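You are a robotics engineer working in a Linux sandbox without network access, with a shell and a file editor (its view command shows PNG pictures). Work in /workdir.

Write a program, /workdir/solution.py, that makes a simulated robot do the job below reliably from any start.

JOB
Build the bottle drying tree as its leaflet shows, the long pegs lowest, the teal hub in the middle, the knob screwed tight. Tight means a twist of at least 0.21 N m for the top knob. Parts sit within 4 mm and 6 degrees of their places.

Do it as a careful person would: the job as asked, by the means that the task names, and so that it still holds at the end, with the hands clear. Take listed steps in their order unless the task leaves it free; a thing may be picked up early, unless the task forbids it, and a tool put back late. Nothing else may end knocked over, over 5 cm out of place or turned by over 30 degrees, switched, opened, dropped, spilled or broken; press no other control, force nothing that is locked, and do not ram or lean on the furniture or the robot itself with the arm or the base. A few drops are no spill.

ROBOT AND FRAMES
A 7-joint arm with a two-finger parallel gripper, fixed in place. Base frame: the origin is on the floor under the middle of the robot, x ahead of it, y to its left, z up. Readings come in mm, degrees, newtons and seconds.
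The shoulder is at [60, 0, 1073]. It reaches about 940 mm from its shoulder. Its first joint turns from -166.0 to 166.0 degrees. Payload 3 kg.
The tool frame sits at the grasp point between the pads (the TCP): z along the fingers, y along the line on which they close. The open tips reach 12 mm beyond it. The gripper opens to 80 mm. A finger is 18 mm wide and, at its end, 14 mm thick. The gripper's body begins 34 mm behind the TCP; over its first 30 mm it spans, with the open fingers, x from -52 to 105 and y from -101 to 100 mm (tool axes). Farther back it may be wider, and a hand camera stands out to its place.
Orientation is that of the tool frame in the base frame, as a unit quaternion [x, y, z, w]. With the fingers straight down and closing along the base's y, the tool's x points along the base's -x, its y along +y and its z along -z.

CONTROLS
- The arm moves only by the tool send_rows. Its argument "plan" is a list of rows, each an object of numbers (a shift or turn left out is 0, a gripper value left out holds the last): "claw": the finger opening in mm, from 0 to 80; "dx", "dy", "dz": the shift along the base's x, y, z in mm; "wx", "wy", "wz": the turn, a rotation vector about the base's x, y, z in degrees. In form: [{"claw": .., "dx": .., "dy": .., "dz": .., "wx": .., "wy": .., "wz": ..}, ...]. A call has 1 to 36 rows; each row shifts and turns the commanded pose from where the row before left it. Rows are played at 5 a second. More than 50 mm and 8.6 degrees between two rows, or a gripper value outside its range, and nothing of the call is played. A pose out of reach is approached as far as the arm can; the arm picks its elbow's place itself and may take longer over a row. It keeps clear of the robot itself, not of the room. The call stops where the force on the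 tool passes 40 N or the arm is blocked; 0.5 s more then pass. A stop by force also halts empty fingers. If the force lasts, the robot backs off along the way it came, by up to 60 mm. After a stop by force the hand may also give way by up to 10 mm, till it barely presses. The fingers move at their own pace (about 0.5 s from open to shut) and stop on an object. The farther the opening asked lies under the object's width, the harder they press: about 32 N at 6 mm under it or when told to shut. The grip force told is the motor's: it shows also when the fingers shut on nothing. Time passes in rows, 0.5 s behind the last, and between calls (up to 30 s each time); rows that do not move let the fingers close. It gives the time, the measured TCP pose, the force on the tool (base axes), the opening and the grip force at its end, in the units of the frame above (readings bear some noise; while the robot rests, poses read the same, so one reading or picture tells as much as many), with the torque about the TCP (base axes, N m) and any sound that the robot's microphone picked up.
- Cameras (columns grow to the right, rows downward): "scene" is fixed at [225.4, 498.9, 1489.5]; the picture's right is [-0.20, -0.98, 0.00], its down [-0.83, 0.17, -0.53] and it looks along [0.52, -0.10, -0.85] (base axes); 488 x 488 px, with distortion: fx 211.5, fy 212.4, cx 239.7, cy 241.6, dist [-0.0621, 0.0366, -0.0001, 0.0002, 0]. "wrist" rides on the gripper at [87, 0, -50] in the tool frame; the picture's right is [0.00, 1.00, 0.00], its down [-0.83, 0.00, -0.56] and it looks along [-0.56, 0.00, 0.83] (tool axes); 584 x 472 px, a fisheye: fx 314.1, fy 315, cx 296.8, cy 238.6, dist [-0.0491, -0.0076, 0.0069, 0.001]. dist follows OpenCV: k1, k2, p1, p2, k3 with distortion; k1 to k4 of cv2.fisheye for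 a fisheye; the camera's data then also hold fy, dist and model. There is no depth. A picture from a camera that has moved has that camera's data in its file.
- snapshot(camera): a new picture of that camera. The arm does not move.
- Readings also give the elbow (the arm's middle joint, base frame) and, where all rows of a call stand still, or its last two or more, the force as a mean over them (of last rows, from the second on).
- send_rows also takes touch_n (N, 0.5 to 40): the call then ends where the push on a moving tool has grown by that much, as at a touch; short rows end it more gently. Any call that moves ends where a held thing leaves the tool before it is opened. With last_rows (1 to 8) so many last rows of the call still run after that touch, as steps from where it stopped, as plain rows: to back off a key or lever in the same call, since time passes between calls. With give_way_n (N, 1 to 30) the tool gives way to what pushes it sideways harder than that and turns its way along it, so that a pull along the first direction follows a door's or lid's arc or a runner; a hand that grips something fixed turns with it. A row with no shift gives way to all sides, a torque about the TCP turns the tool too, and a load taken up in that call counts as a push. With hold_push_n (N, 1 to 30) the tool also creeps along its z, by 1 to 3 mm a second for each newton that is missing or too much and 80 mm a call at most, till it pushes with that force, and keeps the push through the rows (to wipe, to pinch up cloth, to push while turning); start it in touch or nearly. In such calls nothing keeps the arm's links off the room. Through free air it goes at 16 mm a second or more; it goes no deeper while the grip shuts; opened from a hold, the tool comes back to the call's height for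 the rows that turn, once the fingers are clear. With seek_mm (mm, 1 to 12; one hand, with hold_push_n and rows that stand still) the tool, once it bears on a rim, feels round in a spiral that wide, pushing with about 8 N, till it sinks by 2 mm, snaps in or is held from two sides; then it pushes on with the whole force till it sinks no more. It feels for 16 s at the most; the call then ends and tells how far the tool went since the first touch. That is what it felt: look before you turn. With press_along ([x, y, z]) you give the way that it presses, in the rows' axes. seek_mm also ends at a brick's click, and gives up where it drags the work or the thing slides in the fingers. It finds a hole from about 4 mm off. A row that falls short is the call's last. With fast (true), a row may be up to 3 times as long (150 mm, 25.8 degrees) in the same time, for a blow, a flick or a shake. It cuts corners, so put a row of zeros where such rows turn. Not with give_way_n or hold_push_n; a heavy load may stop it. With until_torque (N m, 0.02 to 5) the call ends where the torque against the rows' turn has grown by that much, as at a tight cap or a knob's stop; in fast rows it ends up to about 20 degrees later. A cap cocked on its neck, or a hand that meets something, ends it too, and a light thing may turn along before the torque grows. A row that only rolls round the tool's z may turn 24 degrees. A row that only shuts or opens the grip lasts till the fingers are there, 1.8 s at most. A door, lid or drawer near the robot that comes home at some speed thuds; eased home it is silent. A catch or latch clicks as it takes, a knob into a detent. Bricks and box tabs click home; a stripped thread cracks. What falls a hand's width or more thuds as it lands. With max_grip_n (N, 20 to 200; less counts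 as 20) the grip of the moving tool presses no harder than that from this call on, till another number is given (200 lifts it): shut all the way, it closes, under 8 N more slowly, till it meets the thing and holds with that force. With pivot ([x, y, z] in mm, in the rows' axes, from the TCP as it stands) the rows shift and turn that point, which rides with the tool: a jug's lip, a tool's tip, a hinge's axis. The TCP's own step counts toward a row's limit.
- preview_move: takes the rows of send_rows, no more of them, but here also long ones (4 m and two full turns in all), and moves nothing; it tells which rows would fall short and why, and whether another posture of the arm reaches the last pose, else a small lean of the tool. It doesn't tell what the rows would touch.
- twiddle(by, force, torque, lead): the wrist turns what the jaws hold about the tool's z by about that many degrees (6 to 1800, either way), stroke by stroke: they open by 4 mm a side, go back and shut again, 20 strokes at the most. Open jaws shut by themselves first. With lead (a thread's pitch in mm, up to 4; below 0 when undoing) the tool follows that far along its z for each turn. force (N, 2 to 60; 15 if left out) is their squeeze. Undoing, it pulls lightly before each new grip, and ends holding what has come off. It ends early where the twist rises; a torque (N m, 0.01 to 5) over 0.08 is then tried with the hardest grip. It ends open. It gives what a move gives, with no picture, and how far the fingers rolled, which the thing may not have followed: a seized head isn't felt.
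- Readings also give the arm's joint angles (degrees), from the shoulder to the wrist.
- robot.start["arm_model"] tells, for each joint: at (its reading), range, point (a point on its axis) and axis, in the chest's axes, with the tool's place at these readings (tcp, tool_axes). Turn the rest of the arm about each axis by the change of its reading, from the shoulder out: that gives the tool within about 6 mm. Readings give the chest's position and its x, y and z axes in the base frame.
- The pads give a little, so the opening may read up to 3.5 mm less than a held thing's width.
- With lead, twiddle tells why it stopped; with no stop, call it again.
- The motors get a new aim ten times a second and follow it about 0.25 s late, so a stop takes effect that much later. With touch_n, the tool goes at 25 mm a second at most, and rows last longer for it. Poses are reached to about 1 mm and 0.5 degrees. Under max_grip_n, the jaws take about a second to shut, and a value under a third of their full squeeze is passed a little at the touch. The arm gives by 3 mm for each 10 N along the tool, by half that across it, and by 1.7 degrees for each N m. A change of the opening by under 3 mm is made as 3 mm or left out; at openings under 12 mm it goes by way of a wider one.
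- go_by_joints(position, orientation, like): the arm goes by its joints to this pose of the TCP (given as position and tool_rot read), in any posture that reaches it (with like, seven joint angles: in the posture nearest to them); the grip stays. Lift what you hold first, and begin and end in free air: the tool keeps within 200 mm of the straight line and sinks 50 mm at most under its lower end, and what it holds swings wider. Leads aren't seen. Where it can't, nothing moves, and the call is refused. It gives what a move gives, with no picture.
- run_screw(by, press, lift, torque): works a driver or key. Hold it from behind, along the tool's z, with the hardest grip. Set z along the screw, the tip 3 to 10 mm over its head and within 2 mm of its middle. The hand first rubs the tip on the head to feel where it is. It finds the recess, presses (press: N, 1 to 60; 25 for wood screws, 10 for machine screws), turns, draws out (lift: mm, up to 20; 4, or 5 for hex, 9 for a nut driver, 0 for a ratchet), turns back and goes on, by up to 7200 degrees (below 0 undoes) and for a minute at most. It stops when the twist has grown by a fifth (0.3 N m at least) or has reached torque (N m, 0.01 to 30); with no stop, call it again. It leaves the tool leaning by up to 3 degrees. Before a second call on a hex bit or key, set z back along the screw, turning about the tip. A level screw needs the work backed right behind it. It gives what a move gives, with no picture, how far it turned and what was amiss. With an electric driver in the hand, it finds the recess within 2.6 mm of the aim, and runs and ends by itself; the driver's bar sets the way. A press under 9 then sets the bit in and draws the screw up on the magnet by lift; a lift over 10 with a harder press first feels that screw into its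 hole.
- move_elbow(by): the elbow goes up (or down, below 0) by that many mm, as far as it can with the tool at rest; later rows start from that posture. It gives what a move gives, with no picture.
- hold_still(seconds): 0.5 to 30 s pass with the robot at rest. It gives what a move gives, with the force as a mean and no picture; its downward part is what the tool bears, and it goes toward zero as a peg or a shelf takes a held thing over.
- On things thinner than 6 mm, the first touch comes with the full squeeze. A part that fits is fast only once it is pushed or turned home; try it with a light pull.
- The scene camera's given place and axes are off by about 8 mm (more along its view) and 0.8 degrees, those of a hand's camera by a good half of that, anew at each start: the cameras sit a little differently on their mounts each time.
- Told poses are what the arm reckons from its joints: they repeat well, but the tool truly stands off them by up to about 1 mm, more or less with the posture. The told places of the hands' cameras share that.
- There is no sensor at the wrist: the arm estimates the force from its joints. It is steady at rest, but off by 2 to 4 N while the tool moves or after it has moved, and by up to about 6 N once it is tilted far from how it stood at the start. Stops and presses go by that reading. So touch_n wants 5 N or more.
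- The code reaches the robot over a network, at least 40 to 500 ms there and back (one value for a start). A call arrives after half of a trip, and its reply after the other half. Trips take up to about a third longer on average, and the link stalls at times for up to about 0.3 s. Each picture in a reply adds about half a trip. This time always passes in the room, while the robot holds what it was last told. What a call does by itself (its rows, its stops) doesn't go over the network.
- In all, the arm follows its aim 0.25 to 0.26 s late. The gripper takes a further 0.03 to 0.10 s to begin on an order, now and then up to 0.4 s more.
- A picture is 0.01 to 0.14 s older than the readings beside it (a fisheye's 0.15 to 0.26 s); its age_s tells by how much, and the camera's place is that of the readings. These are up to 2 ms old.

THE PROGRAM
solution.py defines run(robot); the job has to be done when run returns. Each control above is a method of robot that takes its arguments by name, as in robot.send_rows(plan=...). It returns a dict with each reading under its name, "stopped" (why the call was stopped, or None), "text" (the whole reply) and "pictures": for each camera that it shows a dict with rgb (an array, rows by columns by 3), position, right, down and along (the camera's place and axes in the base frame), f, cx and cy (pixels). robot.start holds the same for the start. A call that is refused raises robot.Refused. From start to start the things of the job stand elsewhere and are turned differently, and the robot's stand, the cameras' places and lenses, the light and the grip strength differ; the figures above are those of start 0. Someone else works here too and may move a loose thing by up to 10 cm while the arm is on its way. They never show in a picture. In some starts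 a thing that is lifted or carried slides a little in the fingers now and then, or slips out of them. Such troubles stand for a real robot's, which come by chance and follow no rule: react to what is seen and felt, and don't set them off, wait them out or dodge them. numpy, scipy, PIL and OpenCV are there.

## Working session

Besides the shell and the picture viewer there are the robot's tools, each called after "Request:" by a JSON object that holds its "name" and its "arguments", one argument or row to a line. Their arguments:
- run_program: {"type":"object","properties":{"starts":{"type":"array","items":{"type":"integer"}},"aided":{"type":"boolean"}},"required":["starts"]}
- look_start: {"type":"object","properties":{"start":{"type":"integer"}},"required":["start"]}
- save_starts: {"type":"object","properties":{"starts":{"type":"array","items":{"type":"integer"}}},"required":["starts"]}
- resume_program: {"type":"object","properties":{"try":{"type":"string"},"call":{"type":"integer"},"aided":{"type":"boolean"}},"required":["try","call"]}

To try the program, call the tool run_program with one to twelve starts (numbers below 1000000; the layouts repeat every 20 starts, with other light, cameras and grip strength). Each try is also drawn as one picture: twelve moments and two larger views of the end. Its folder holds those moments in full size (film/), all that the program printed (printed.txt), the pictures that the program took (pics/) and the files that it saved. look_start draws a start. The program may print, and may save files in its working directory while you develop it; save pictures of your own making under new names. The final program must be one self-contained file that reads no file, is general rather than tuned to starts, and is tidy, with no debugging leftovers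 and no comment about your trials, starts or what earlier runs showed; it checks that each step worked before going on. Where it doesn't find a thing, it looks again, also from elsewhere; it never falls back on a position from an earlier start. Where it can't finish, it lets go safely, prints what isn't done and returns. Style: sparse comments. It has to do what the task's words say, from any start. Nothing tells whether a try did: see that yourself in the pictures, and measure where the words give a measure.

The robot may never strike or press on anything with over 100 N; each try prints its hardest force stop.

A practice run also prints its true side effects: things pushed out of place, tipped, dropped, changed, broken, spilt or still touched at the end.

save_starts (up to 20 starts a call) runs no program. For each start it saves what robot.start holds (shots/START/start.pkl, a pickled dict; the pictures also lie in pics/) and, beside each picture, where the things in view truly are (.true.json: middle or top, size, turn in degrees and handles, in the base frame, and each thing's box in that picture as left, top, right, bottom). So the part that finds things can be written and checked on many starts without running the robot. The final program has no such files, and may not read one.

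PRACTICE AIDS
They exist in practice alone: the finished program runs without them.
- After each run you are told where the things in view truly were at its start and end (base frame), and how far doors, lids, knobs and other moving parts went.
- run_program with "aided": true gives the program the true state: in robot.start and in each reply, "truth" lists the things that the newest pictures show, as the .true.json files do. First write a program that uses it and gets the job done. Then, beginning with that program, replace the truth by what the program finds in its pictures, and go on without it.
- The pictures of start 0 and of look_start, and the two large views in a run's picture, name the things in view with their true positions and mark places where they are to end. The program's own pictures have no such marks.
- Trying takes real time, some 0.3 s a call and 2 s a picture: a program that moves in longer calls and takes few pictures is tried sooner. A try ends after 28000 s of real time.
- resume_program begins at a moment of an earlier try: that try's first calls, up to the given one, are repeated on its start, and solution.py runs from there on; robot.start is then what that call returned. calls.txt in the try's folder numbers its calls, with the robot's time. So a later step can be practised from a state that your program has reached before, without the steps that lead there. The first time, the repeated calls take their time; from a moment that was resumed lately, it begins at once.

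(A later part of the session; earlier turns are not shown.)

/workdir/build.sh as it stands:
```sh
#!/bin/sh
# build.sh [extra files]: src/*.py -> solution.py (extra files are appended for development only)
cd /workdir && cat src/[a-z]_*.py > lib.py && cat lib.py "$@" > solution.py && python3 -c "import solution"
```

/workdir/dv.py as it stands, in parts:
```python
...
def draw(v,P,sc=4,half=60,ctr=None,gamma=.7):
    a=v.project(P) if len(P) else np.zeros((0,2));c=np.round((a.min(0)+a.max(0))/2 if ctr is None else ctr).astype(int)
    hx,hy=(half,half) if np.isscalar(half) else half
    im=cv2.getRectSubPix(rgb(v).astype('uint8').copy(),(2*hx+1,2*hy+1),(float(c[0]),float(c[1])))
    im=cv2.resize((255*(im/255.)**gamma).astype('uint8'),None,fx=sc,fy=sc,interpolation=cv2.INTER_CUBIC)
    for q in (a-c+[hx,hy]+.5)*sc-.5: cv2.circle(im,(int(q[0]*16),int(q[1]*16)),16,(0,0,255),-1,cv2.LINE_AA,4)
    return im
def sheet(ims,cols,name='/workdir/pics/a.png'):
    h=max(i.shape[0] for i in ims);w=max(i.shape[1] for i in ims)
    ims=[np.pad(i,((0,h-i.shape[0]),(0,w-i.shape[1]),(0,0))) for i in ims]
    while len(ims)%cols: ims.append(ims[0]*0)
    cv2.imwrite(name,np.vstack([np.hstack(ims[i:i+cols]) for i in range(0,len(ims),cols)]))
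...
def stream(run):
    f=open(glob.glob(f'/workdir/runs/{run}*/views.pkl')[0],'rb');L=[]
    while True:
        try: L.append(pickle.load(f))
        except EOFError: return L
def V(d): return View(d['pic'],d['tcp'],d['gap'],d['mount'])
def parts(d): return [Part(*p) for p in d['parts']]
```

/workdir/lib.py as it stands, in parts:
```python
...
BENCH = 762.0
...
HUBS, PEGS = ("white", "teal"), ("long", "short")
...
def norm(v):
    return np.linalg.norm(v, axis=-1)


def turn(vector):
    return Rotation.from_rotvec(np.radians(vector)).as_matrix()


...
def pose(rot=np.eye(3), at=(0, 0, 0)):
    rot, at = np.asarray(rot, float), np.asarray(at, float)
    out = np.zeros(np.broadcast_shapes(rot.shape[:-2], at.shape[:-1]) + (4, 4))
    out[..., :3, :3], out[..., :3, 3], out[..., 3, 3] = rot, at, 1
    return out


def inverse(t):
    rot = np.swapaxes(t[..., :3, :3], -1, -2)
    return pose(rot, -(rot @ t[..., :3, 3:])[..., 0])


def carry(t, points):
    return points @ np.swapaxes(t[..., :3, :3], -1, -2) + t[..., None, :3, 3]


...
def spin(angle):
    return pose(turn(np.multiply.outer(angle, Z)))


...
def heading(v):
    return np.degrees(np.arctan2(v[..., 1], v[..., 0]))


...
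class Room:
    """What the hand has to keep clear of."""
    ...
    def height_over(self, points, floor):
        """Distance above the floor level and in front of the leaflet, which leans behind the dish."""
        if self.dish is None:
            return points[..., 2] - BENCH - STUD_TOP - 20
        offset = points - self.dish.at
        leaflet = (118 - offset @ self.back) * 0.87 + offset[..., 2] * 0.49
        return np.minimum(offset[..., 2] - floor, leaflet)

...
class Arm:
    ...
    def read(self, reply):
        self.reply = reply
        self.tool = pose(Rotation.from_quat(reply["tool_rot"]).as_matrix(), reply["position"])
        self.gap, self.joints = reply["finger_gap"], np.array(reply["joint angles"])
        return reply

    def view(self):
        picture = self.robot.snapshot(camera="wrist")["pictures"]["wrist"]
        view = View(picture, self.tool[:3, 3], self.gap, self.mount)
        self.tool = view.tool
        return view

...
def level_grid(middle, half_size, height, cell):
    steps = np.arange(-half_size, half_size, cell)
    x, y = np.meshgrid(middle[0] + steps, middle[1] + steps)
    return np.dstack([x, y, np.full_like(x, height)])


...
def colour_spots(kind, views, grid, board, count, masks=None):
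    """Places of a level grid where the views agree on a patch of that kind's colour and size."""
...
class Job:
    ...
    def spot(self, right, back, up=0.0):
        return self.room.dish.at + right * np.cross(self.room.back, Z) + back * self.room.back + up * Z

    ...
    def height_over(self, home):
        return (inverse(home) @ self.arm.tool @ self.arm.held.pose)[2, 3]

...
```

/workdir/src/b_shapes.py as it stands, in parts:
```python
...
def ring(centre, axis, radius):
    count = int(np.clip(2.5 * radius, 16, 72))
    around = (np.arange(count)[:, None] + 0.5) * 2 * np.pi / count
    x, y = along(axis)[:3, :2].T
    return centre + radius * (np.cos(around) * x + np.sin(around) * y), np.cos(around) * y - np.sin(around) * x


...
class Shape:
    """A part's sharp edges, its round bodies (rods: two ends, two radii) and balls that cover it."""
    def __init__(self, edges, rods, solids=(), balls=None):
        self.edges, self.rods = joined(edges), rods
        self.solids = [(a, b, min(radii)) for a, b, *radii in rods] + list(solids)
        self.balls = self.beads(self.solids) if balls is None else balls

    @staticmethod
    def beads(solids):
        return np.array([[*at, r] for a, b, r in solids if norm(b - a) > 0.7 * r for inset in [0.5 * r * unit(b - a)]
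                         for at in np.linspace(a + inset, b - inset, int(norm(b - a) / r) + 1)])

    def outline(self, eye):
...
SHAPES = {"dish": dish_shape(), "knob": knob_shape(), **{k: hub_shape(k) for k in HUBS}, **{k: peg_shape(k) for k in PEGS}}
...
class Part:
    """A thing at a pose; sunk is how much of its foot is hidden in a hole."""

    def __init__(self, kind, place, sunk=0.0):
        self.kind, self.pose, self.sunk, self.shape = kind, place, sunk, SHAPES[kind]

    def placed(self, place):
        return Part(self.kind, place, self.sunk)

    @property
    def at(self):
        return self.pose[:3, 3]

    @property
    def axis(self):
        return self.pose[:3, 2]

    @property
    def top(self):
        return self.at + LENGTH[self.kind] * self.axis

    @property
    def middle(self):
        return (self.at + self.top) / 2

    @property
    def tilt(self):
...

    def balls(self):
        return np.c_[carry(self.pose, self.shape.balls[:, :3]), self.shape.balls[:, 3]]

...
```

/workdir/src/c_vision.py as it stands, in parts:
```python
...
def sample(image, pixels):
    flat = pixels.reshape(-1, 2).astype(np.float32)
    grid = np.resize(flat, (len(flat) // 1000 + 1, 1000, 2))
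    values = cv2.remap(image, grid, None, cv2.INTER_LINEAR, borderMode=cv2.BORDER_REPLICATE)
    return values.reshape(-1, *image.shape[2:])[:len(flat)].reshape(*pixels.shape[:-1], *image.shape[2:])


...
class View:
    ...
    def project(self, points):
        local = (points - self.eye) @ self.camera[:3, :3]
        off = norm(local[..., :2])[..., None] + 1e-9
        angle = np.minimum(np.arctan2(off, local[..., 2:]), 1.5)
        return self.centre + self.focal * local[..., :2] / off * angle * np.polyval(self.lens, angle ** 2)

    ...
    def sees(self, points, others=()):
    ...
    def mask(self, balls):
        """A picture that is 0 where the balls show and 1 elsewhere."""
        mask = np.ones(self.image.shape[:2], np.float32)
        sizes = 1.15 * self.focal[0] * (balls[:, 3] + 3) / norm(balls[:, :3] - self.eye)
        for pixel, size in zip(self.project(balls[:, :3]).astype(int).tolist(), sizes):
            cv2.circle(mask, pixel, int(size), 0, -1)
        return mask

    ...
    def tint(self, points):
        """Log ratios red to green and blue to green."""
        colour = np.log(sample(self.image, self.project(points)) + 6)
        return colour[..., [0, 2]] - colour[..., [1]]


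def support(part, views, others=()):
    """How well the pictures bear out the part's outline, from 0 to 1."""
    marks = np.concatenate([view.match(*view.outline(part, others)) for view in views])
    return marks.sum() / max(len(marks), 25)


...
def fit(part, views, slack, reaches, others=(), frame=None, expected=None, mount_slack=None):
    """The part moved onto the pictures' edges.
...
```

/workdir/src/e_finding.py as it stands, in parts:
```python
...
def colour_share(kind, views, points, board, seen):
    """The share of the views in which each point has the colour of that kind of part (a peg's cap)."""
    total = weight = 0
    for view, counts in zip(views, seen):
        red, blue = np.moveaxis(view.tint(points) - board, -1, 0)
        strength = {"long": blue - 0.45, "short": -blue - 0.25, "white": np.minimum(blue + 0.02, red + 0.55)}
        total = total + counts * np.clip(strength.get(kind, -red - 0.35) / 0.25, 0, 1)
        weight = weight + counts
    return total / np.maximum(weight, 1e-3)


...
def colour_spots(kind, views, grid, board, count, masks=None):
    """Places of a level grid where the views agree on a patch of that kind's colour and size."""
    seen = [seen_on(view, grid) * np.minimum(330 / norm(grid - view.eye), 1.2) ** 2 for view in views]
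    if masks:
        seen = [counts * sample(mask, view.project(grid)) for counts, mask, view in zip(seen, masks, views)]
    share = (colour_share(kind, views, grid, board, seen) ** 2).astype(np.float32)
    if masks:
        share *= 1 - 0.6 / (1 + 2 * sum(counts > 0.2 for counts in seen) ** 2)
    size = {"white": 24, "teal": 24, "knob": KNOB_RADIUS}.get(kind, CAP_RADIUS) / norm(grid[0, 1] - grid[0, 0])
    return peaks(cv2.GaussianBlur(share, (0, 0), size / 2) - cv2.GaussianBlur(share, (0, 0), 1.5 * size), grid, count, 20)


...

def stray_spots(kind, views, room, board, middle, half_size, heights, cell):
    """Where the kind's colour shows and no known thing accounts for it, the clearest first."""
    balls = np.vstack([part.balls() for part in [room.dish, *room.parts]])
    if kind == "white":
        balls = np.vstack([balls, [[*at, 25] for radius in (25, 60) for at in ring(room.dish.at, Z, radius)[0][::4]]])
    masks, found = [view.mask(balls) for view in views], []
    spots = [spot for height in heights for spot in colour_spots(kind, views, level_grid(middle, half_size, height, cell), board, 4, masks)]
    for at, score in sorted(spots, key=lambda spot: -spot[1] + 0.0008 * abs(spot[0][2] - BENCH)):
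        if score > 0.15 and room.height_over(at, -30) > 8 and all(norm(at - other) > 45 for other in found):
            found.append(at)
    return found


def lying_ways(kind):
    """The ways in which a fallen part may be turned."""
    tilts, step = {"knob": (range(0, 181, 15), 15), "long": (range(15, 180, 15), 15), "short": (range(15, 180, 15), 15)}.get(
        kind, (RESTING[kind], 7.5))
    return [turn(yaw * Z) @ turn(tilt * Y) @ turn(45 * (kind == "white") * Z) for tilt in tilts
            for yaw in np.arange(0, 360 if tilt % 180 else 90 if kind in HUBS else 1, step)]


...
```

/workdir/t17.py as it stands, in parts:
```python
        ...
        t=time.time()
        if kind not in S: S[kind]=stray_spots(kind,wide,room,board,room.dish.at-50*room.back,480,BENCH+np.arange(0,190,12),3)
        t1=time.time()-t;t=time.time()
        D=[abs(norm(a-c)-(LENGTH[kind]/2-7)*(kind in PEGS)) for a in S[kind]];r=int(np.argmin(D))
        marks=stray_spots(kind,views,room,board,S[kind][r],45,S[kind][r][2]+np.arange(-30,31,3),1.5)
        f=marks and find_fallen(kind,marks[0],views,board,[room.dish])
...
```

```bash
cd /workdir && cat > t18.py <<'E'
from dv import *
import re
for s in (53,54,55,56,57):
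    L=stream(f'016_start{s}');N=open(f'runs/016_start{s}/notes.txt').read().split('\n')
    n=[int(l.split()[2][1:]) for l in N if 'close' in l][0];board=L[n]['board']
    room=Room();P=parts(L[n]);room.dish=P[0];room.parts=P[1:];room.back=L[n]['back']
    wide=[V(d) for d in L[n-3:n+1]]
    balls=np.vstack([p.balls() for p in P]);masks=[v.mask(balls) for v in wide]
    for kind in PEGS:
        sp=[x for h in BENCH+np.arange(0,190,12) for x in colour_spots(kind,wide,level_grid(room.dish.at-50*room.back,480,h,3),board,4,masks)]
        sp.sort(key=lambda x:-x[1]);F=[]
        for a,sc in sp:
            if all(norm(a-b)>45 for b,_ in F): F.append((a,sc))
        print(s,kind,' '.join('(%.0f,%.0f,%.0f)%.2f'%(*(a-room.dish.at)@np.array([np.cross(room.back,Z),room.back,Z]).T,sc) for a,sc in F[:7]))
E
python3 t18.py
```

```text
53 long (-263,-30,120)0.53 (377,15,132)0.46 (-265,-61,156)0.45 (166,415,60)0.44 (228,239,132)0.44 (209,186,156)0.44 (194,260,48)0.43
53 short (286,-60,36)0.53 (200,275,24)0.48 (206,8,12)0.45 (295,-132,120)0.39 (374,-214,12)0.38 (282,-85,84)0.38 (299,4,180)0.36
54 long (56,21,24)0.56 (227,225,96)0.50 (152,35,180)0.46 (403,-51,180)0.46 (187,-27,156)0.44 (227,276,72)0.44 (174,412,-0)0.42
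54 short (125,-33,12)0.57 (208,93,12)0.49 (259,-166,156)0.42 (307,39,156)0.41 (382,-223,-0)0.41 (312,145,-0)0.40 (294,-141,120)0.40
55 long (76,103,180)0.47 (373,18,132)0.44 (238,128,168)0.43 (195,277,36)0.43 (208,340,-0)0.42 (229,238,120)0.42 (202,279,96)0.40
55 short (182,-54,-0)0.56 (204,311,-0)0.46 (91,75,24)0.44 (269,-218,120)0.43 (346,-218,108)0.41 (212,-109,108)0.40 (261,-162,156)0.40
56 long (-310,-27,120)0.59 (180,182,120)0.56 (-267,-61,156)0.50 (189,-49,180)0.49 (151,32,180)0.47 (376,18,132)0.46 (-415,67,24)0.44
56 short (30,-4,24)0.52 (210,309,-0)0.50 (260,-143,156)0.41 (40,-31,60)0.38 (394,-163,144)0.35 (374,-220,-0)0.34 (288,-94,132)0.34
57 long (187,-45,180)0.47 (373,20,132)0.47 (174,356,84)0.44 (204,229,144)0.43 (306,263,132)0.42 (150,42,180)0.42 (109,133,180)0.42
57 short (250,-27,84)0.60 (76,-71,0)0.57 (255,-66,132)0.50 (129,42,12)0.49 (17,-97,60)0.47 (17,-29,96)0.42 (189,-106,180)0.39
```

```bash
cd /workdir && cat > t19.py <<'E'
from dv import *
L=stream('016_start55');board=L[29]['board'];print(board);ims=[]
for i in (27,28,30,33):
    v=V(L[i])
    for c,yaw in (((414,648,768),135),((302,605,768),-144)):
        for d in (yaw,yaw+90,yaw+180,yaw+270):
            p=np.array(c)+55*turn(d*Z)[:,0]
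            t=v.tint(p[None])[0]-board
            if t[1]>.35 and v.sees(p[None])[0]: print(i,p,t,sample(v.image,v.project(p[None])));ims.append(draw(v,p[None],5,25,gamma=1))
sheet(ims,4)
E
python3 t19.py
```

```text
[ 0.21 -0.29]
27 [452.89 609.11 768.  ] [-0.24  0.35] [[72.95 75.13 80.61]]
27 [452.89 686.89 768.  ] [-0.22  0.5 ] [[55.31 55.87 70.77]]
27 [334.33 560.5  768.  ] [-0.2   0.87] [[22.01 21.86 43.76]]
28 [452.89 609.11 768.  ] [-0.23  0.43] [[166.31 170.44 196.51]]
30 [452.89 686.89 768.  ] [-0.21  0.5 ] [[47.38 47.36 60.11]]
30 [334.33 560.5  768.  ] [-0.19  0.9 ] [[25.15 24.55 50.05]]
33 [452.89 686.89 768.  ] [-0.24  0.48] [[69.08 71.11 87.12]]
33 [334.33 560.5  768.  ] [-0.2   0.89] [[26.97 26.61 53.56]]
```

```bash
cd /workdir && python3 - <<'E'
p='src/e_finding.py';s=open(p).read()
a=s.index('def stray_spots');b=s.index('def lying_ways')
s=s[:a]+'''def stray_spots(kind, views, room, board, grids):
    """Where the kind's colour shows and no known thing accounts for it, the clearest first."""
    balls = np.vstack([part.balls() for part in [room.dish, *room.parts]])
    if kind == "white":
        balls = np.vstack([balls, [[*at, 25] for radius in (25, 60) for at in ring(room.dish.at, Z, radius)[0][::4]]])
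    masks, found = [view.mask(balls) for view in views], []
    spots = [spot for grid in grids for spot in colour_spots(kind, views, grid, board, 12, masks)]
    for at, score in sorted(spots, key=lambda spot: -spot[1]):
        if score > 0.15 and room.height_over(at, -30) > 0 and all(norm(at - other) > 45 for other in found):
            found.append(at)
    return found


'''+s[b:]
s=s.replace("share *= 1 - 0.6 / (1 + 2 * sum(counts > 0.2 for counts in seen) ** 2)","share *= 1 - 0.55 ** sum(counts > 0.2 for counts in seen)")
s=s.replace('"long": blue - 0.45','"long": blue - 0.5')
open(p,'w').write(s)
p='t17.py';s=open(p).read()
s=s.replace("room.dish.at-50*room.back,480,BENCH+np.arange(0,190,12),3)","[level_grid(room.dish.at,480 if h<45 else 130,BENCH+h,3) for h in range(-6,200,12)])")
s=s.replace("S[kind][r],45,S[kind][r][2]+np.arange(-30,31,3),1.5)","[level_grid(S[kind][r],45,S[kind][r][2]+h,1.5) for h in range(-30,31,3)])")
s=s.replace("        marks=","        if len(sys.argv)>1: print(s,kind,c,r,len(D),int(D[r]),end=' | ');continue\n        marks=")
open(p,'w').write(s)
E
./build.sh dev_log.py; python3 t17.py q
```

```text
53 long [338. 559. 768.] 0 5 1 | 53 short [524. 474. 783.] 4 17 2 | 53 short [596. 298. 796.] 1 17 5 | 53 short [533. 362. 768.] 0 17 5 | 53 white [381. 429. 810.] 12 23 25 | 54 long [299. 286. 768.] 0 6 164 | 54 long [440. 458. 780.] 0 6 1 | 54 white [306. 493. 794.] 1 23 8 | 54 short [605. 326. 768.] 1 20 6 | 54 short [719. 349. 756.] 3 20 43 | 54 short [501. 362. 768.] 0 20 1 | 55 long [414. 648. 768.] 4 5 60 | 55 long [302. 605. 768.] 4 5 1 | 55 short [611. 427. 768.] 0 20 0 | 55 short [626. 538. 768.] 3 20 0 | 55 short [786. 335. 768.] 4 20 4 | 55 white [335. 515. 794.] 0 26 10 | 56 long [326. 480. 768.] 0 7 0 | 56 white [376. 447. 794.]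 0 27 10 | 56 short [545. 464. 787.] 0 16 1 | 56 short [350. 410. 768.] 7 16 20 | 56 short [536. 353. 768.] 1 16 1 | 57 long [514. 529. 787.] 5 6 33 | 57 long [414. 471. 784.] 0 6 0 | 57 short [670. 375. 768.] 1 19 2 | 57 short [563. 379. 768.] 0 19 0 | 57 knob [568. 467. 785.] 0 10 6 | 
```

```bash
cd /workdir && tail -22 runs/015_start43/calls.txt | head -16; cat > solution.py <<'E'
import numpy as np
def run(robot):
    def show(t,r):
        tr=r.get('truth') or []
        print(t,r['position'],'q7',r['joint angles'][6],'F',r.get('mean force',r['ft_force']),'M',r['moment'],'gap',r['finger_gap'],r['grasp_force'],str(r['stopped'])[:70],[l for l in r['text'].split('\n') if 'heard' in l],r.get('fingers rolled'),
          [(x['name'][:4],x['yaw'],x['centre'][2]) for x in tr if x['name'] in('top knob','peg hub','drip dish')])
    show('start',robot.start)
    for i in range(3):
        r=robot.twiddle(by=1800,force=20,torque=0.08,lead=1.25);show('tw',r)
        if r['stopped']: break
    show('pic',robot.send_rows(plan=[{}]))
    q7=r['joint angles'][6]
    show('back',robot.send_rows(plan=[{'wz':15}]*6))
    show('shut',robot.send_rows(plan=[{'claw':0}]))
    show('push',robot.send_rows(plan=[{}]*8,hold_push_n=12))
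    for T in (0.15,0.25,0.33,0.45,0.6,0.9):
        r=robot.send_rows(plan=[{'wz':-1.5}]*36,hold_push_n=12,until_torque=T);show('turn %.2f'%T,r)
        show('  still',robot.send_rows(plan=[{}]*3))
        show('  open',robot.send_rows(plan=[{'claw':42}]))
        show('  back',robot.send_rows(plan=[{'wz':10}]*2))
        show('  shut',robot.send_rows(plan=[{'claw':0}]))
E
```

```text
224 496.1 s send_rows
225 497.1 s send_rows
226 499.0 s send_rows
227 499.1 s snapshot
228 505.1 s send_rows
229 505.1 s snapshot
230 509.2 s send_rows
231 509.3 s snapshot
232 571.3 s twiddle
233 571.4 s snapshot
234 632.6 s twiddle
235 632.6 s snapshot
236 694.1 s twiddle
237 694.2 s snapshot
238 706.2 s twiddle
239 706.2 s snapshot
```

Request:
{"name": "resume_program", "arguments": {
  "try": "015_start43",
  "call": 235,
  "aided": true
}}

```text
start 43: the program ran to its end; ended at 741 s after 35 calls; force stops 0; side effects: dt hub2 is still touched; picture: runs/017_start43/film.png
truly, at the start (base frame, mm): long peg middle [187.0, 569.0, 824.0], turned -45.0 degrees; long peg middle [219.0, 537.0, 824.0], turned -45.0 degrees; long peg middle [219.0, 601.0, 824.0], turned -45.0 degrees; long peg middle [251.0, 569.0, 824.0], turned -45.0 degrees; peg hub middle [346.0, 537.0, 788.0], turned -45.0 degrees; short peg middle [548.0, 138.0, 807.0], turned -45.0 degrees; short peg middle [580.0, 106.0, 807.0], turned -45.0 degrees; short peg middle [580.0, 170.0, 807.0], turned -45.0 degrees; short peg middle [612.0, 138.0, 807.0], turned -45.0 degrees; peg hub middle [306.0, 333.0, 788.0], turned -138.0 degrees; short peg middle [612.0, 202.0, 807.0], turned -45.0 degrees; short peg middle [643.0, 170.0, 807.0], turned -45.0 degrees; short peg middle [643.0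, 233.0, 807.0], turned -45.0 degrees; short peg middle [675.0, 202.0, 807.0], turned -45.0 degrees; peg hub middle [244.0, 421.0, 788.0], turned -45.0 degrees; top knob middle [576.0, 293.0, 773.0], turned -45.0 degrees
truly, at the end (base frame, mm): long peg middle [406.0, 366.0, 845.0], turned -80.0 degrees; long peg middle [417.0, 455.0, 845.0], turned -38.0 degrees; long peg middle [527.0, 470.0, 824.0], turned -25.0 degrees; long peg middle [495.0, 355.0, 845.0], turned -133.0 degrees; peg hub middle [456.0, 405.0, 810.0], turned -52.0 degrees; short peg middle [489.0, 364.0, 935.0], turned -65.0 degrees; short peg middle [422.0, 446.0, 935.0], turned 30.0 degrees; short peg middle [415.0, 372.0, 935.0], turned -44.0 degrees; short peg middle [497.0, 439.0, 935.0], turned 101.0 degrees; peg hub middle [455.0, 405.0, 862.0], turned -142.0 degrees; short peg middle [462.0, 458.0, 883.0], turned -7.0 degrees; short peg middle [508.0, 399.0, 883.0], turned 55.0 degrees; short peg middle [449.0, 353.0, 883.0], turned -111.0 degrees; short peg middle [403.0, 412.0, 883.0], turned 55.0 degrees; peg hub middle [456.0, 405.0, 914.0], turned -51.0 degrees; top knob middle [456.0, 405.0, 951.0], turned -100.0 degrees
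, 0.6] M [-0.32, 0.43, -0.08] gap 42.0 0.1 None [] None [('peg ', -46.0, 810.0), ('peg ', -135.0, 862.0), ('peg ', -44.0, 914.0), ('top ', -95.0, 951.0)]
  shut [456.7, 399.0, 947.1] q7 -89.1 F [-0.77, -1.81, 0.17] M [-0.25, 0.33, -0.09] gap 34.8 27.8 None [] None [('peg ', -46.0, 810.0), ('peg ', -135.0, 862.0), ('peg ', -44.0, 914.0), ('top ', -95.0, 951.0)]
turn 0.60 [457.4, 396.9, 946.3] q7 -65.4 F [-1.2, -3.4, -0.3] M [-0.19, 0.4, 0.04] gap 35.1 27.9 stopped in row 18: the torque grew by the amount asked; the commanded  [] None [('peg ', -47.0, 810.0), ('peg ', -136.0, 862.0), ('peg ', -45.0, 914.0), ('top ', -95.0, 951.0)]
  still [457.4, 396.9, 946.3] q7 -65.4 F [-1.54, -3.54, 0.71] M [-0.23, 0.44, 0.05] gap 35.1 28.1 None [] None [('peg ', -47.0, 810.0), ('peg ', -136.0, 862.0), ('peg ', -45.0, 914.0), ('top ', -95.0, 951.0)]
  open [457.3, 396.8, 946.2] q7 -65.5 F [1.09, -0.44, -0.25] M [-0.21, 0.38, 0.06] gap 42.0 0.0 None [] None [('peg ', -47.0, 810.0), ('peg ', -136.0, 862.0), ('peg ', -45.0, 914.0), ('top ', -95.0, 951.0)]
  back [457.7, 397.6, 946.1] q7 -85.1 F [0.7, -1.3, 0.3] M [-0.08, 0.4, -0.04] gap 42.0 0.1 None [] None [('peg ', -47.0, 810.0), ('peg ', -136.0, 862.0), ('peg ', -45.0, 914.0), ('top ', -95.0, 951.0)]
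  shut [457.9, 397.7, 946.0] q7 -85.1 F [1.62, -1.27, 0.31] M [0.0, 0.45, -0.05] gap 34.8 28.0 None [] None [('peg ', -47.0, 810.0), ('peg ', -136.0, 862.0), ('peg ', -45.0, 914.0), ('top ', -95.0, 951.0)]
turn 0.90 [455.3, 400.1, 946.4] q7 -33.4 F [-6.8, 3.4, 11.3] M [-0.23, 0.45, 0.24] gap 34.8 28.1 None [] None [('peg ', -52.0, 810.0), ('peg ', -142.0, 862.0), ('peg ', -51.0, 914.0), ('top ', -100.0, 951.0)]
  still [455.4, 400.1, 946.4] q7 -33.3 F [-6.98, 3.37, 11.38] M [-0.25, 0.47, 0.18] gap 34.8 27.6 None [] None [('peg ', -52.0, 810.0), ('peg ', -142.0, 862.0), ('peg ', -51.0, 914.0), ('top ', -100.0, 951.0)]
  open [455.2, 400.1, 946.2] q7 -33.2 F [0.72, 0.65, 0.7] M [-0.32, 0.34, -0.13] gap 41.7 0.0 None [] None [('peg ', -52.0, 810.0), ('peg ', -142.0, 862.0), ('peg ', -51.0, 914.0), ('top ', -100.0, 951.0)]
  back [457.4, 397.3, 941.3] q7 -52.1 F [1.0, 0.5, -0.1] M [-0.48, 0.37, -0.2] gap 41.7 0.0 None [] None [('peg ', -52.0, 810.0), ('peg ', -142.0, 862.0), ('peg ', -51.0, 914.0), ('top ', -100.0, 951.0)]
  shut [457.6, 397.4, 941.1] q7 -52.0 F [1.13, 0.61, -0.16] M [-0.49, 0.34, -0.22] gap 35.4 27.7 None [] None [('peg ', -52.0, 810.0), ('peg ', -142.0, 862.0), ('peg ', -51.0, 914.0), ('top ', -100.0, 951.0)]
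```

```bash
cd /workdir && sed -e "s/('peg ', //g; s/('top ', /K/; s/, 810.0)//; s/, 862.0)//; s/, 914.0)//; s/ None \[\] None//; s/stopped in row/row/; s/the torque grew by the amount asked; the commanded//" runs/017_start43/printed.txt | cut -c1-190
```

```text
start [455.9, 399.7, 956.6] q7 98.0 F [0.6, 0.6, -0.6] M [-0.28, 0.18, -0.11] gap 47.1 0.0 [-46.0, -135.0, -43.0, K-87.0, 952.0)]
tw [456.3, 399.7, 955.5] q7 -8.5 F [-0.61, -0.13, 1.03] M [-0.28, 0.15, -0.18] gap 46.5 0.0 the twist at the wrist rose to the torque asked for [] 287.0 [-46.0, -135.0, -43.0, K-38.0, 951.0)
pic [456.3, 399.7, 955.5] q7 -8.5 F [-0.61, -0.13, 1.05] M [-0.32, 0.13, -0.19] gap 46.5 0.0 [-46.0, -135.0, -43.0, K-38.0, 951.0)]
back [456.1, 400.1, 955.5] q7 -96.9 F [0.4, -0.6, 0.4] M [-0.41, 0.23, 0.02] gap 46.5 0.0 [-46.0, -135.0, -43.0, K-38.0, 951.0)]
shut [455.9, 399.6, 955.4] q7 -96.8 F [-0.98, -2.13, 0.72] M [-0.14, 0.16, -0.05] gap 30.6 28.4 [-46.0, -135.0, -43.0, K-38.0, 951.0)]
push [455.9, 399.7, 955.4] q7 -96.6 F [-3.26, -4.46, 11.37] M [-0.51, 0.28, -0.03] gap 30.6 28.2 [-46.0, -135.0, -43.0, K-38.0, 951.0)]
turn 0.15 [456.3, 399.3, 955.2] q7 -91.2 F [0.9, 0.5, 0.5] M [-0.19, 0.41, 0.18] gap 30.0 28.1 row 6:  p [] None [-46.0, -135.0, -43.0, K-39.0, 951.0)]
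  still [456.3, 399.3, 955.2] q7 -91.2 F [0.06, -1.26, 1.23] M [-0.42, 0.35, 0.02] gap 30.0 27.9 [-46.0, -135.0, -43.0, K-39.0, 951.0)]
  open [456.4, 399.3, 955.2] q7 -91.1 F [0.36, -1.11, 0.39] M [-0.22, 0.44, 0.07] gap 42.0 0.0 [-46.0, -135.0, -43.0, K-39.0, 951.0)]
  back [456.3, 399.5, 955.4] q7 -110.7 F [-0.1, 0.1, 0.0] M [-0.29, 0.09, -0.05] gap 42.0 0.1 [-46.0, -135.0, -43.0, K-39.0, 951.0)]
  shut [456.4, 399.4, 955.3] q7 -110.6 F [-0.27, -0.02, 0.37] M [-0.58, 0.14, -0.04] gap 31.2 27.7 [-46.0, -135.0, -43.0, K-39.0, 951.0)]
turn 0.25 [456.4, 399.4, 955.2] q7 -103.1 F [-2.0, -2.1, 0.6] M [0.09, 0.13, -0.2] gap 31.2 28.1 row 6:  p [] None [-46.0, -135.0, -43.0, K-46.0, 951.0)]
  still [456.4, 399.4, 955.2] q7 -103.1 F [-0.48, -1.0, 0.36] M [-0.05, 0.27, 0.02] gap 31.2 28.0 [-46.0, -135.0, -43.0, K-46.0, 951.0)]
  open [456.4, 399.4, 955.2] q7 -103.1 F [-0.51, -0.98, -0.47] M [-0.09, 0.18, -0.04] gap 42.3 0.2 [-46.0, -135.0, -43.0, K-46.0, 951.0)]
  back [456.2, 399.6, 955.5] q7 -123.2 F [1.2, 0.0, -0.2] M [-0.2, 0.36, -0.02] gap 42.3 0.0 [-46.0, -135.0, -43.0, K-46.0, 951.0)]
  shut [456.3, 399.5, 955.4] q7 -122.7 F [1.06, -0.12, 0.09] M [-0.3, 0.25, -0.19] gap 30.6 28.2 [-46.0, -135.0, -43.0, K-46.0, 951.0)]
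turn 0.33 [456.8, 399.0, 954.7] q7 -103.1 F [0.0, 1.1, 0.5] M [-0.36, 0.25, -0.25] gap 30.0 27.1 row 15:   [] None [-46.0, -135.0, -43.0, K-60.0, 951.0)]
  still [456.8, 399.0, 954.7] q7 -103.2 F [0.2, 0.99, 0.77] M [-0.64, 0.46, -0.15] gap 30.0 26.8 [-46.0, -135.0, -43.0, K-60.0, 951.0)]
  open [456.8, 399.0, 954.8] q7 -103.3 F [0.21, 0.79, -0.11] M [-0.4, 0.25, 0.0] gap 42.0 0.1 [-46.0, -135.0, -43.0, K-60.0, 951.0)]
  back [456.8, 399.1, 954.9] q7 -123.3 F [-0.4, -0.2, -0.4] M [-0.41, 0.27, -0.11] gap 42.0 0.1 [-46.0, -135.0, -43.0, K-60.0, 951.0)]
  shut [456.8, 399.3, 954.9] q7 -123.1 F [-0.41, 0.85, -0.42] M [-0.24, 0.23, -0.23] gap 31.2 27.6 [-46.0, -135.0, -43.0, K-60.0, 951.0)]
turn 0.45 [457.9, 397.1, 952.3] q7 -70.8 F [-1.1, -7.7, 11.3] M [-0.14, 0.15, 0.29] gap 30.0 28.3 [-46.0, -135.0, -44.0, K-94.0, 951.0)]
  still [457.9, 397.1, 952.3] q7 -70.6 F [-1.25, -7.43, 11.25] M [-0.07, 0.08, 0.2] gap 30.0 28.1 [-46.0, -135.0, -44.0, K-95.0, 951.0)]
  open [457.8, 397.0, 952.1] q7 -70.7 F [0.37, -0.3, -0.09] M [-0.16, 0.2, 0.0] gap 42.0 0.1 [-46.0, -135.0, -44.0, K-95.0, 951.0)]
  back [457.6, 399.4, 947.5] q7 -89.5 F [0.0, -1.3, 0.6] M [-0.32, 0.43, -0.08] gap 42.0 0.1 [-46.0, -135.0, -44.0, K-95.0, 951.0)]
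  shut [456.7, 399.0, 947.1] q7 -89.1 F [-0.77, -1.81, 0.17] M [-0.25, 0.33, -0.09] gap 34.8 27.8 [-46.0, -135.0, -44.0, K-95.0, 951.0)]
turn 0.60 [457.4, 396.9, 946.3] q7 -65.4 F [-1.2, -3.4, -0.3] M [-0.19, 0.4, 0.04] gap 35.1 27.9 row 18:   [] None [-47.0, -136.0, -45.0, K-95.0, 951.0)]
  still [457.4, 396.9, 946.3] q7 -65.4 F [-1.54, -3.54, 0.71] M [-0.23, 0.44, 0.05] gap 35.1 28.1 [-47.0, -136.0, -45.0, K-95.0, 951.0)]
  open [457.3, 396.8, 946.2] q7 -65.5 F [1.09, -0.44, -0.25] M [-0.21, 0.38, 0.06] gap 42.0 0.0 [-47.0, -136.0, -45.0, K-95.0, 951.0)]
  back [457.7, 397.6, 946.1] q7 -85.1 F [0.7, -1.3, 0.3] M [-0.08, 0.4, -0.04] gap 42.0 0.1 [-47.0, -136.0, -45.0, K-95.0, 951.0)]
  shut [457.9, 397.7, 946.0] q7 -85.1 F [1.62, -1.27, 0.31] M [0.0, 0.45, -0.05] gap 34.8 28.0 [-47.0, -136.0, -45.0, K-95.0, 951.0)]
turn 0.90 [455.3, 400.1, 946.4] q7 -33.4 F [-6.8, 3.4, 11.3] M [-0.23, 0.45, 0.24] gap 34.8 28.1 [-52.0, -142.0, -51.0, K-100.0, 951.0)]
  still [455.4, 400.1, 946.4] q7 -33.3 F [-6.98, 3.37, 11.38] M [-0.25, 0.47, 0.18] gap 34.8 27.6 [-52.0, -142.0, -51.0, K-100.0, 951.0)]
  open [455.2, 400.1, 946.2] q7 -33.2 F [0.72, 0.65, 0.7] M [-0.32, 0.34, -0.13] gap 41.7 0.0 [-52.0, -142.0, -51.0, K-100.0, 951.0)]
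  back [457.4, 397.3, 941.3] q7 -52.1 F [1.0, 0.5, -0.1] M [-0.48, 0.37, -0.2] gap 41.7 0.0 [-52.0, -142.0, -51.0, K-100.0, 951.0)]
  shut [457.6, 397.4, 941.1] q7 -52.0 F [1.13, 0.61, -0.16] M [-0.49, 0.34, -0.22] gap 35.4 27.7 [-52.0, -142.0, -51.0, K-100.0, 951.0)]
```

```bash
cd /workdir
python3 - <<'E'
p='src/b_shapes.py';s=open(p).read()
s=s.replace('''        self.balls = self.beads(self.solids) if balls is None else balls
''','''        self.balls = self.beads(self.solids) if balls is None else balls
        self.hull = np.vstack([0 * Z] + [ring(end, b - a, r)[0] for a, b, *radii in rods for end, r in zip((a, b), radii)])
''')
s=s.replace('''    def __init__(self, kind, place, sunk=0.0):
        self.kind, self.pose, self.sunk, self.shape = kind, place, sunk, SHAPES[kind]

    def placed(self, place):
        return Part(self.kind, place, self.sunk)
''','''    def __init__(self, kind, place, sunk=0.0, shape=None):
        self.kind, self.pose, self.sunk, self.shape = kind, place, sunk, shape or SHAPES[kind]

    def placed(self, place):
        return Part(self.kind, place, self.sunk, self.shape)
''')
s=s.replace('''    def balls(self):
        return np.c_[carry''','''    @property
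    def lowest(self):
        return carry(self.pose, self.shape.hull)[..., 2].min(-1)

    @property
    def fallen(self):
        return self.tilt > 8 or abs(self.at[2] - BENCH) > 3

    def balls(self):
        return np.c_[carry''')
s+='''

def assembly(base, parts):
    """The base and the parts on it as one rigid thing."""
    edges, rods, solids = [], [], []
    for part in [base, *parts]:
        place = inverse(base.pose) @ part.pose
        edges.append((carry(place, part.shape.edges[0]), part.shape.edges[1] @ place[:3, :3].T))
        rods += [(*carry(place, np.array(rod[:2])), *rod[2:]) for rod in part.shape.rods]
        solids += [(*carry(place, np.array(solid[:2])), solid[2]) for solid in part.shape.solids[len(part.shape.rods):]]
    return Part(base.kind, base.pose, shape=Shape(edges, rods, solids))
'''
open(p,'w').write(s)
E
./build.sh dev_log.py; cat > t20.py <<'E'
from dv import *
R=[]
for s in range(41,53):
    L=stream(f'015_start{s}');row=[]
    for i,d in enumerate(L[:70]):
        if not d['held'] or not L[i-1]['held']: continue
        P=parts(d);dish=P[0];hubs=[p for p in P if p.kind in HUBS and norm((p.at-dish.at)[:2])<9];pegs=[p for p in P if p.kind in PEGS and p.tilt>20]
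        hubs=[h.placed(pose(spin(heading(h.pose[:3,0]))[:3,:3],dish.at+(22+52*k)*Z)) for k,h in enumerate(hubs)]
        v=V(d);held=Part(*d['held']).placed(v.tool@d['held'][1]);o=pegs+[held]
        base=assembly(dish,hubs);seen=fit(base,[v],[2,2,.01,.01,.01,.01],(6,4,3,2,2),o)
        m=(seen.at-base.at)[:2];su=support(seen,[v],o);R.append([*m,su,len(v.outline(seen,o)[0])])
        row.append('%.1f,%.1f'%tuple(m))
    print(s,' '.join(row))
R=np.array(R);print(np.percentile(R[:,2],[0,5,50]),np.percentile(R[:,3],[0,5,50]))
E
python3 t20.py
```

```text
41 0.0,-0.5 0.2,-0.1 0.3,-0.8 0.9,-0.1 -0.1,0.2 -0.0,0.4 0.2,0.1 -0.3,-0.4 -0.9,0.7 0.3,-0.1 0.3,-0.2 0.1,-0.0 -0.2,0.4 -0.3,-0.7 0.1,0.4
42 -0.4,-0.2 -0.1,-1.0 -0.8,0.1 -0.7,0.3 -0.5,-0.1 0.4,0.3 0.7,0.4 -0.4,-0.0 -0.2,0.9 -0.0,-0.6 0.1,-0.6 0.5,0.5 -0.1,-0.5 -0.0,-0.5 -0.1,-0.0
43 -0.1,0.3 0.7,-0.2 -1.3,-1.2 -0.6,0.1 -0.6,-0.5 0.4,-0.1 -0.3,-0.1 0.4,-0.3 0.3,-0.7 0.4,-0.3 -0.0,-0.0 -0.3,-0.5 0.5,-0.3 0.0,-0.9 -0.3,0.0
44 -0.3,-0.1 0.4,-0.4 0.3,-0.3 -0.5,-0.4 -0.5,-0.6 -0.3,-0.2 0.1,-0.6 -0.8,1.4 0.5,-0.3 -0.1,0.3 -0.1,-0.1
45 -0.2,0.1 0.4,-0.5 0.3,0.1 0.1,-0.6 0.5,-0.5 0.0,0.1 -0.2,0.4 0.1,0.2 0.5,-0.3 0.2,-0.5 0.0,-0.2 0.6,0.6 -0.3,-0.4 0.3,-0.3 -0.1,0.1
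46 0.0,0.1 -0.1,-0.6 0.2,-0.4 -0.2,-0.0 0.2,0.8 -0.2,0.5 0.3,-0.5 0.4,0.1 -0.4,-0.6 0.6,0.1 0.5,0.0 -0.3,0.1 0.2,0.7 -0.3,-0.8 -0.1,0.4
47 -0.3,0.2 -0.5,-0.4 0.3,-0.1 0.1,-1.0 0.2,-0.1 -0.2,-0.2 -0.4,-0.4 0.8,0.1 0.4,-0.5 -0.3,-0.5 -0.5,0.0 -0.8,-0.4 0.7,0.4 -0.9,0.2 0.2,-0.2
48 -0.2,-0.1 -0.3,0.2 0.2,-0.6 -0.5,0.6 -0.9,-0.0
49 -0.4,-0.4 -0.5,0.2 0.1,-0.2 -0.8,-0.2 -0.6,-0.1 -0.1,-0.3 -0.4,-0.5 0.1,0.7 0.1,0.0 0.7,-0.5 0.3,-0.4 -0.6,-0.4 0.7,0.2 -0.6,-0.2 -0.6,-0.4
50 -0.0,-0.3 0.1,0.1 -0.2,-0.3 -0.0,0.5 -0.4,-0.3 0.1,-0.2 0.7,-0.5 -1.2,-0.1 0.1,-0.8 -0.0,0.2 -0.0,0.0 -0.8,-0.1 -0.1,-0.3 -0.1,-0.3 -0.1,-0.7
51 0.0,-0.2 0.7,0.2 -0.5,-0.2 -0.4,0.2 0.0,0.5
52 -0.4,-0.4 0.2,-0.1 -0.2,-1.0 0.1,-0.3 0.3,-0.4 0.2,0.3 0.1,-0.1 -0.0,0.2 -0.4,-0.1 0.0,-0.4 -0.1,-0.0 0.1,0.1 -0.1,-0.0 0.4,-0.1
[0.57 0.59 0.69] [ 23.   34.7 507. ]
```

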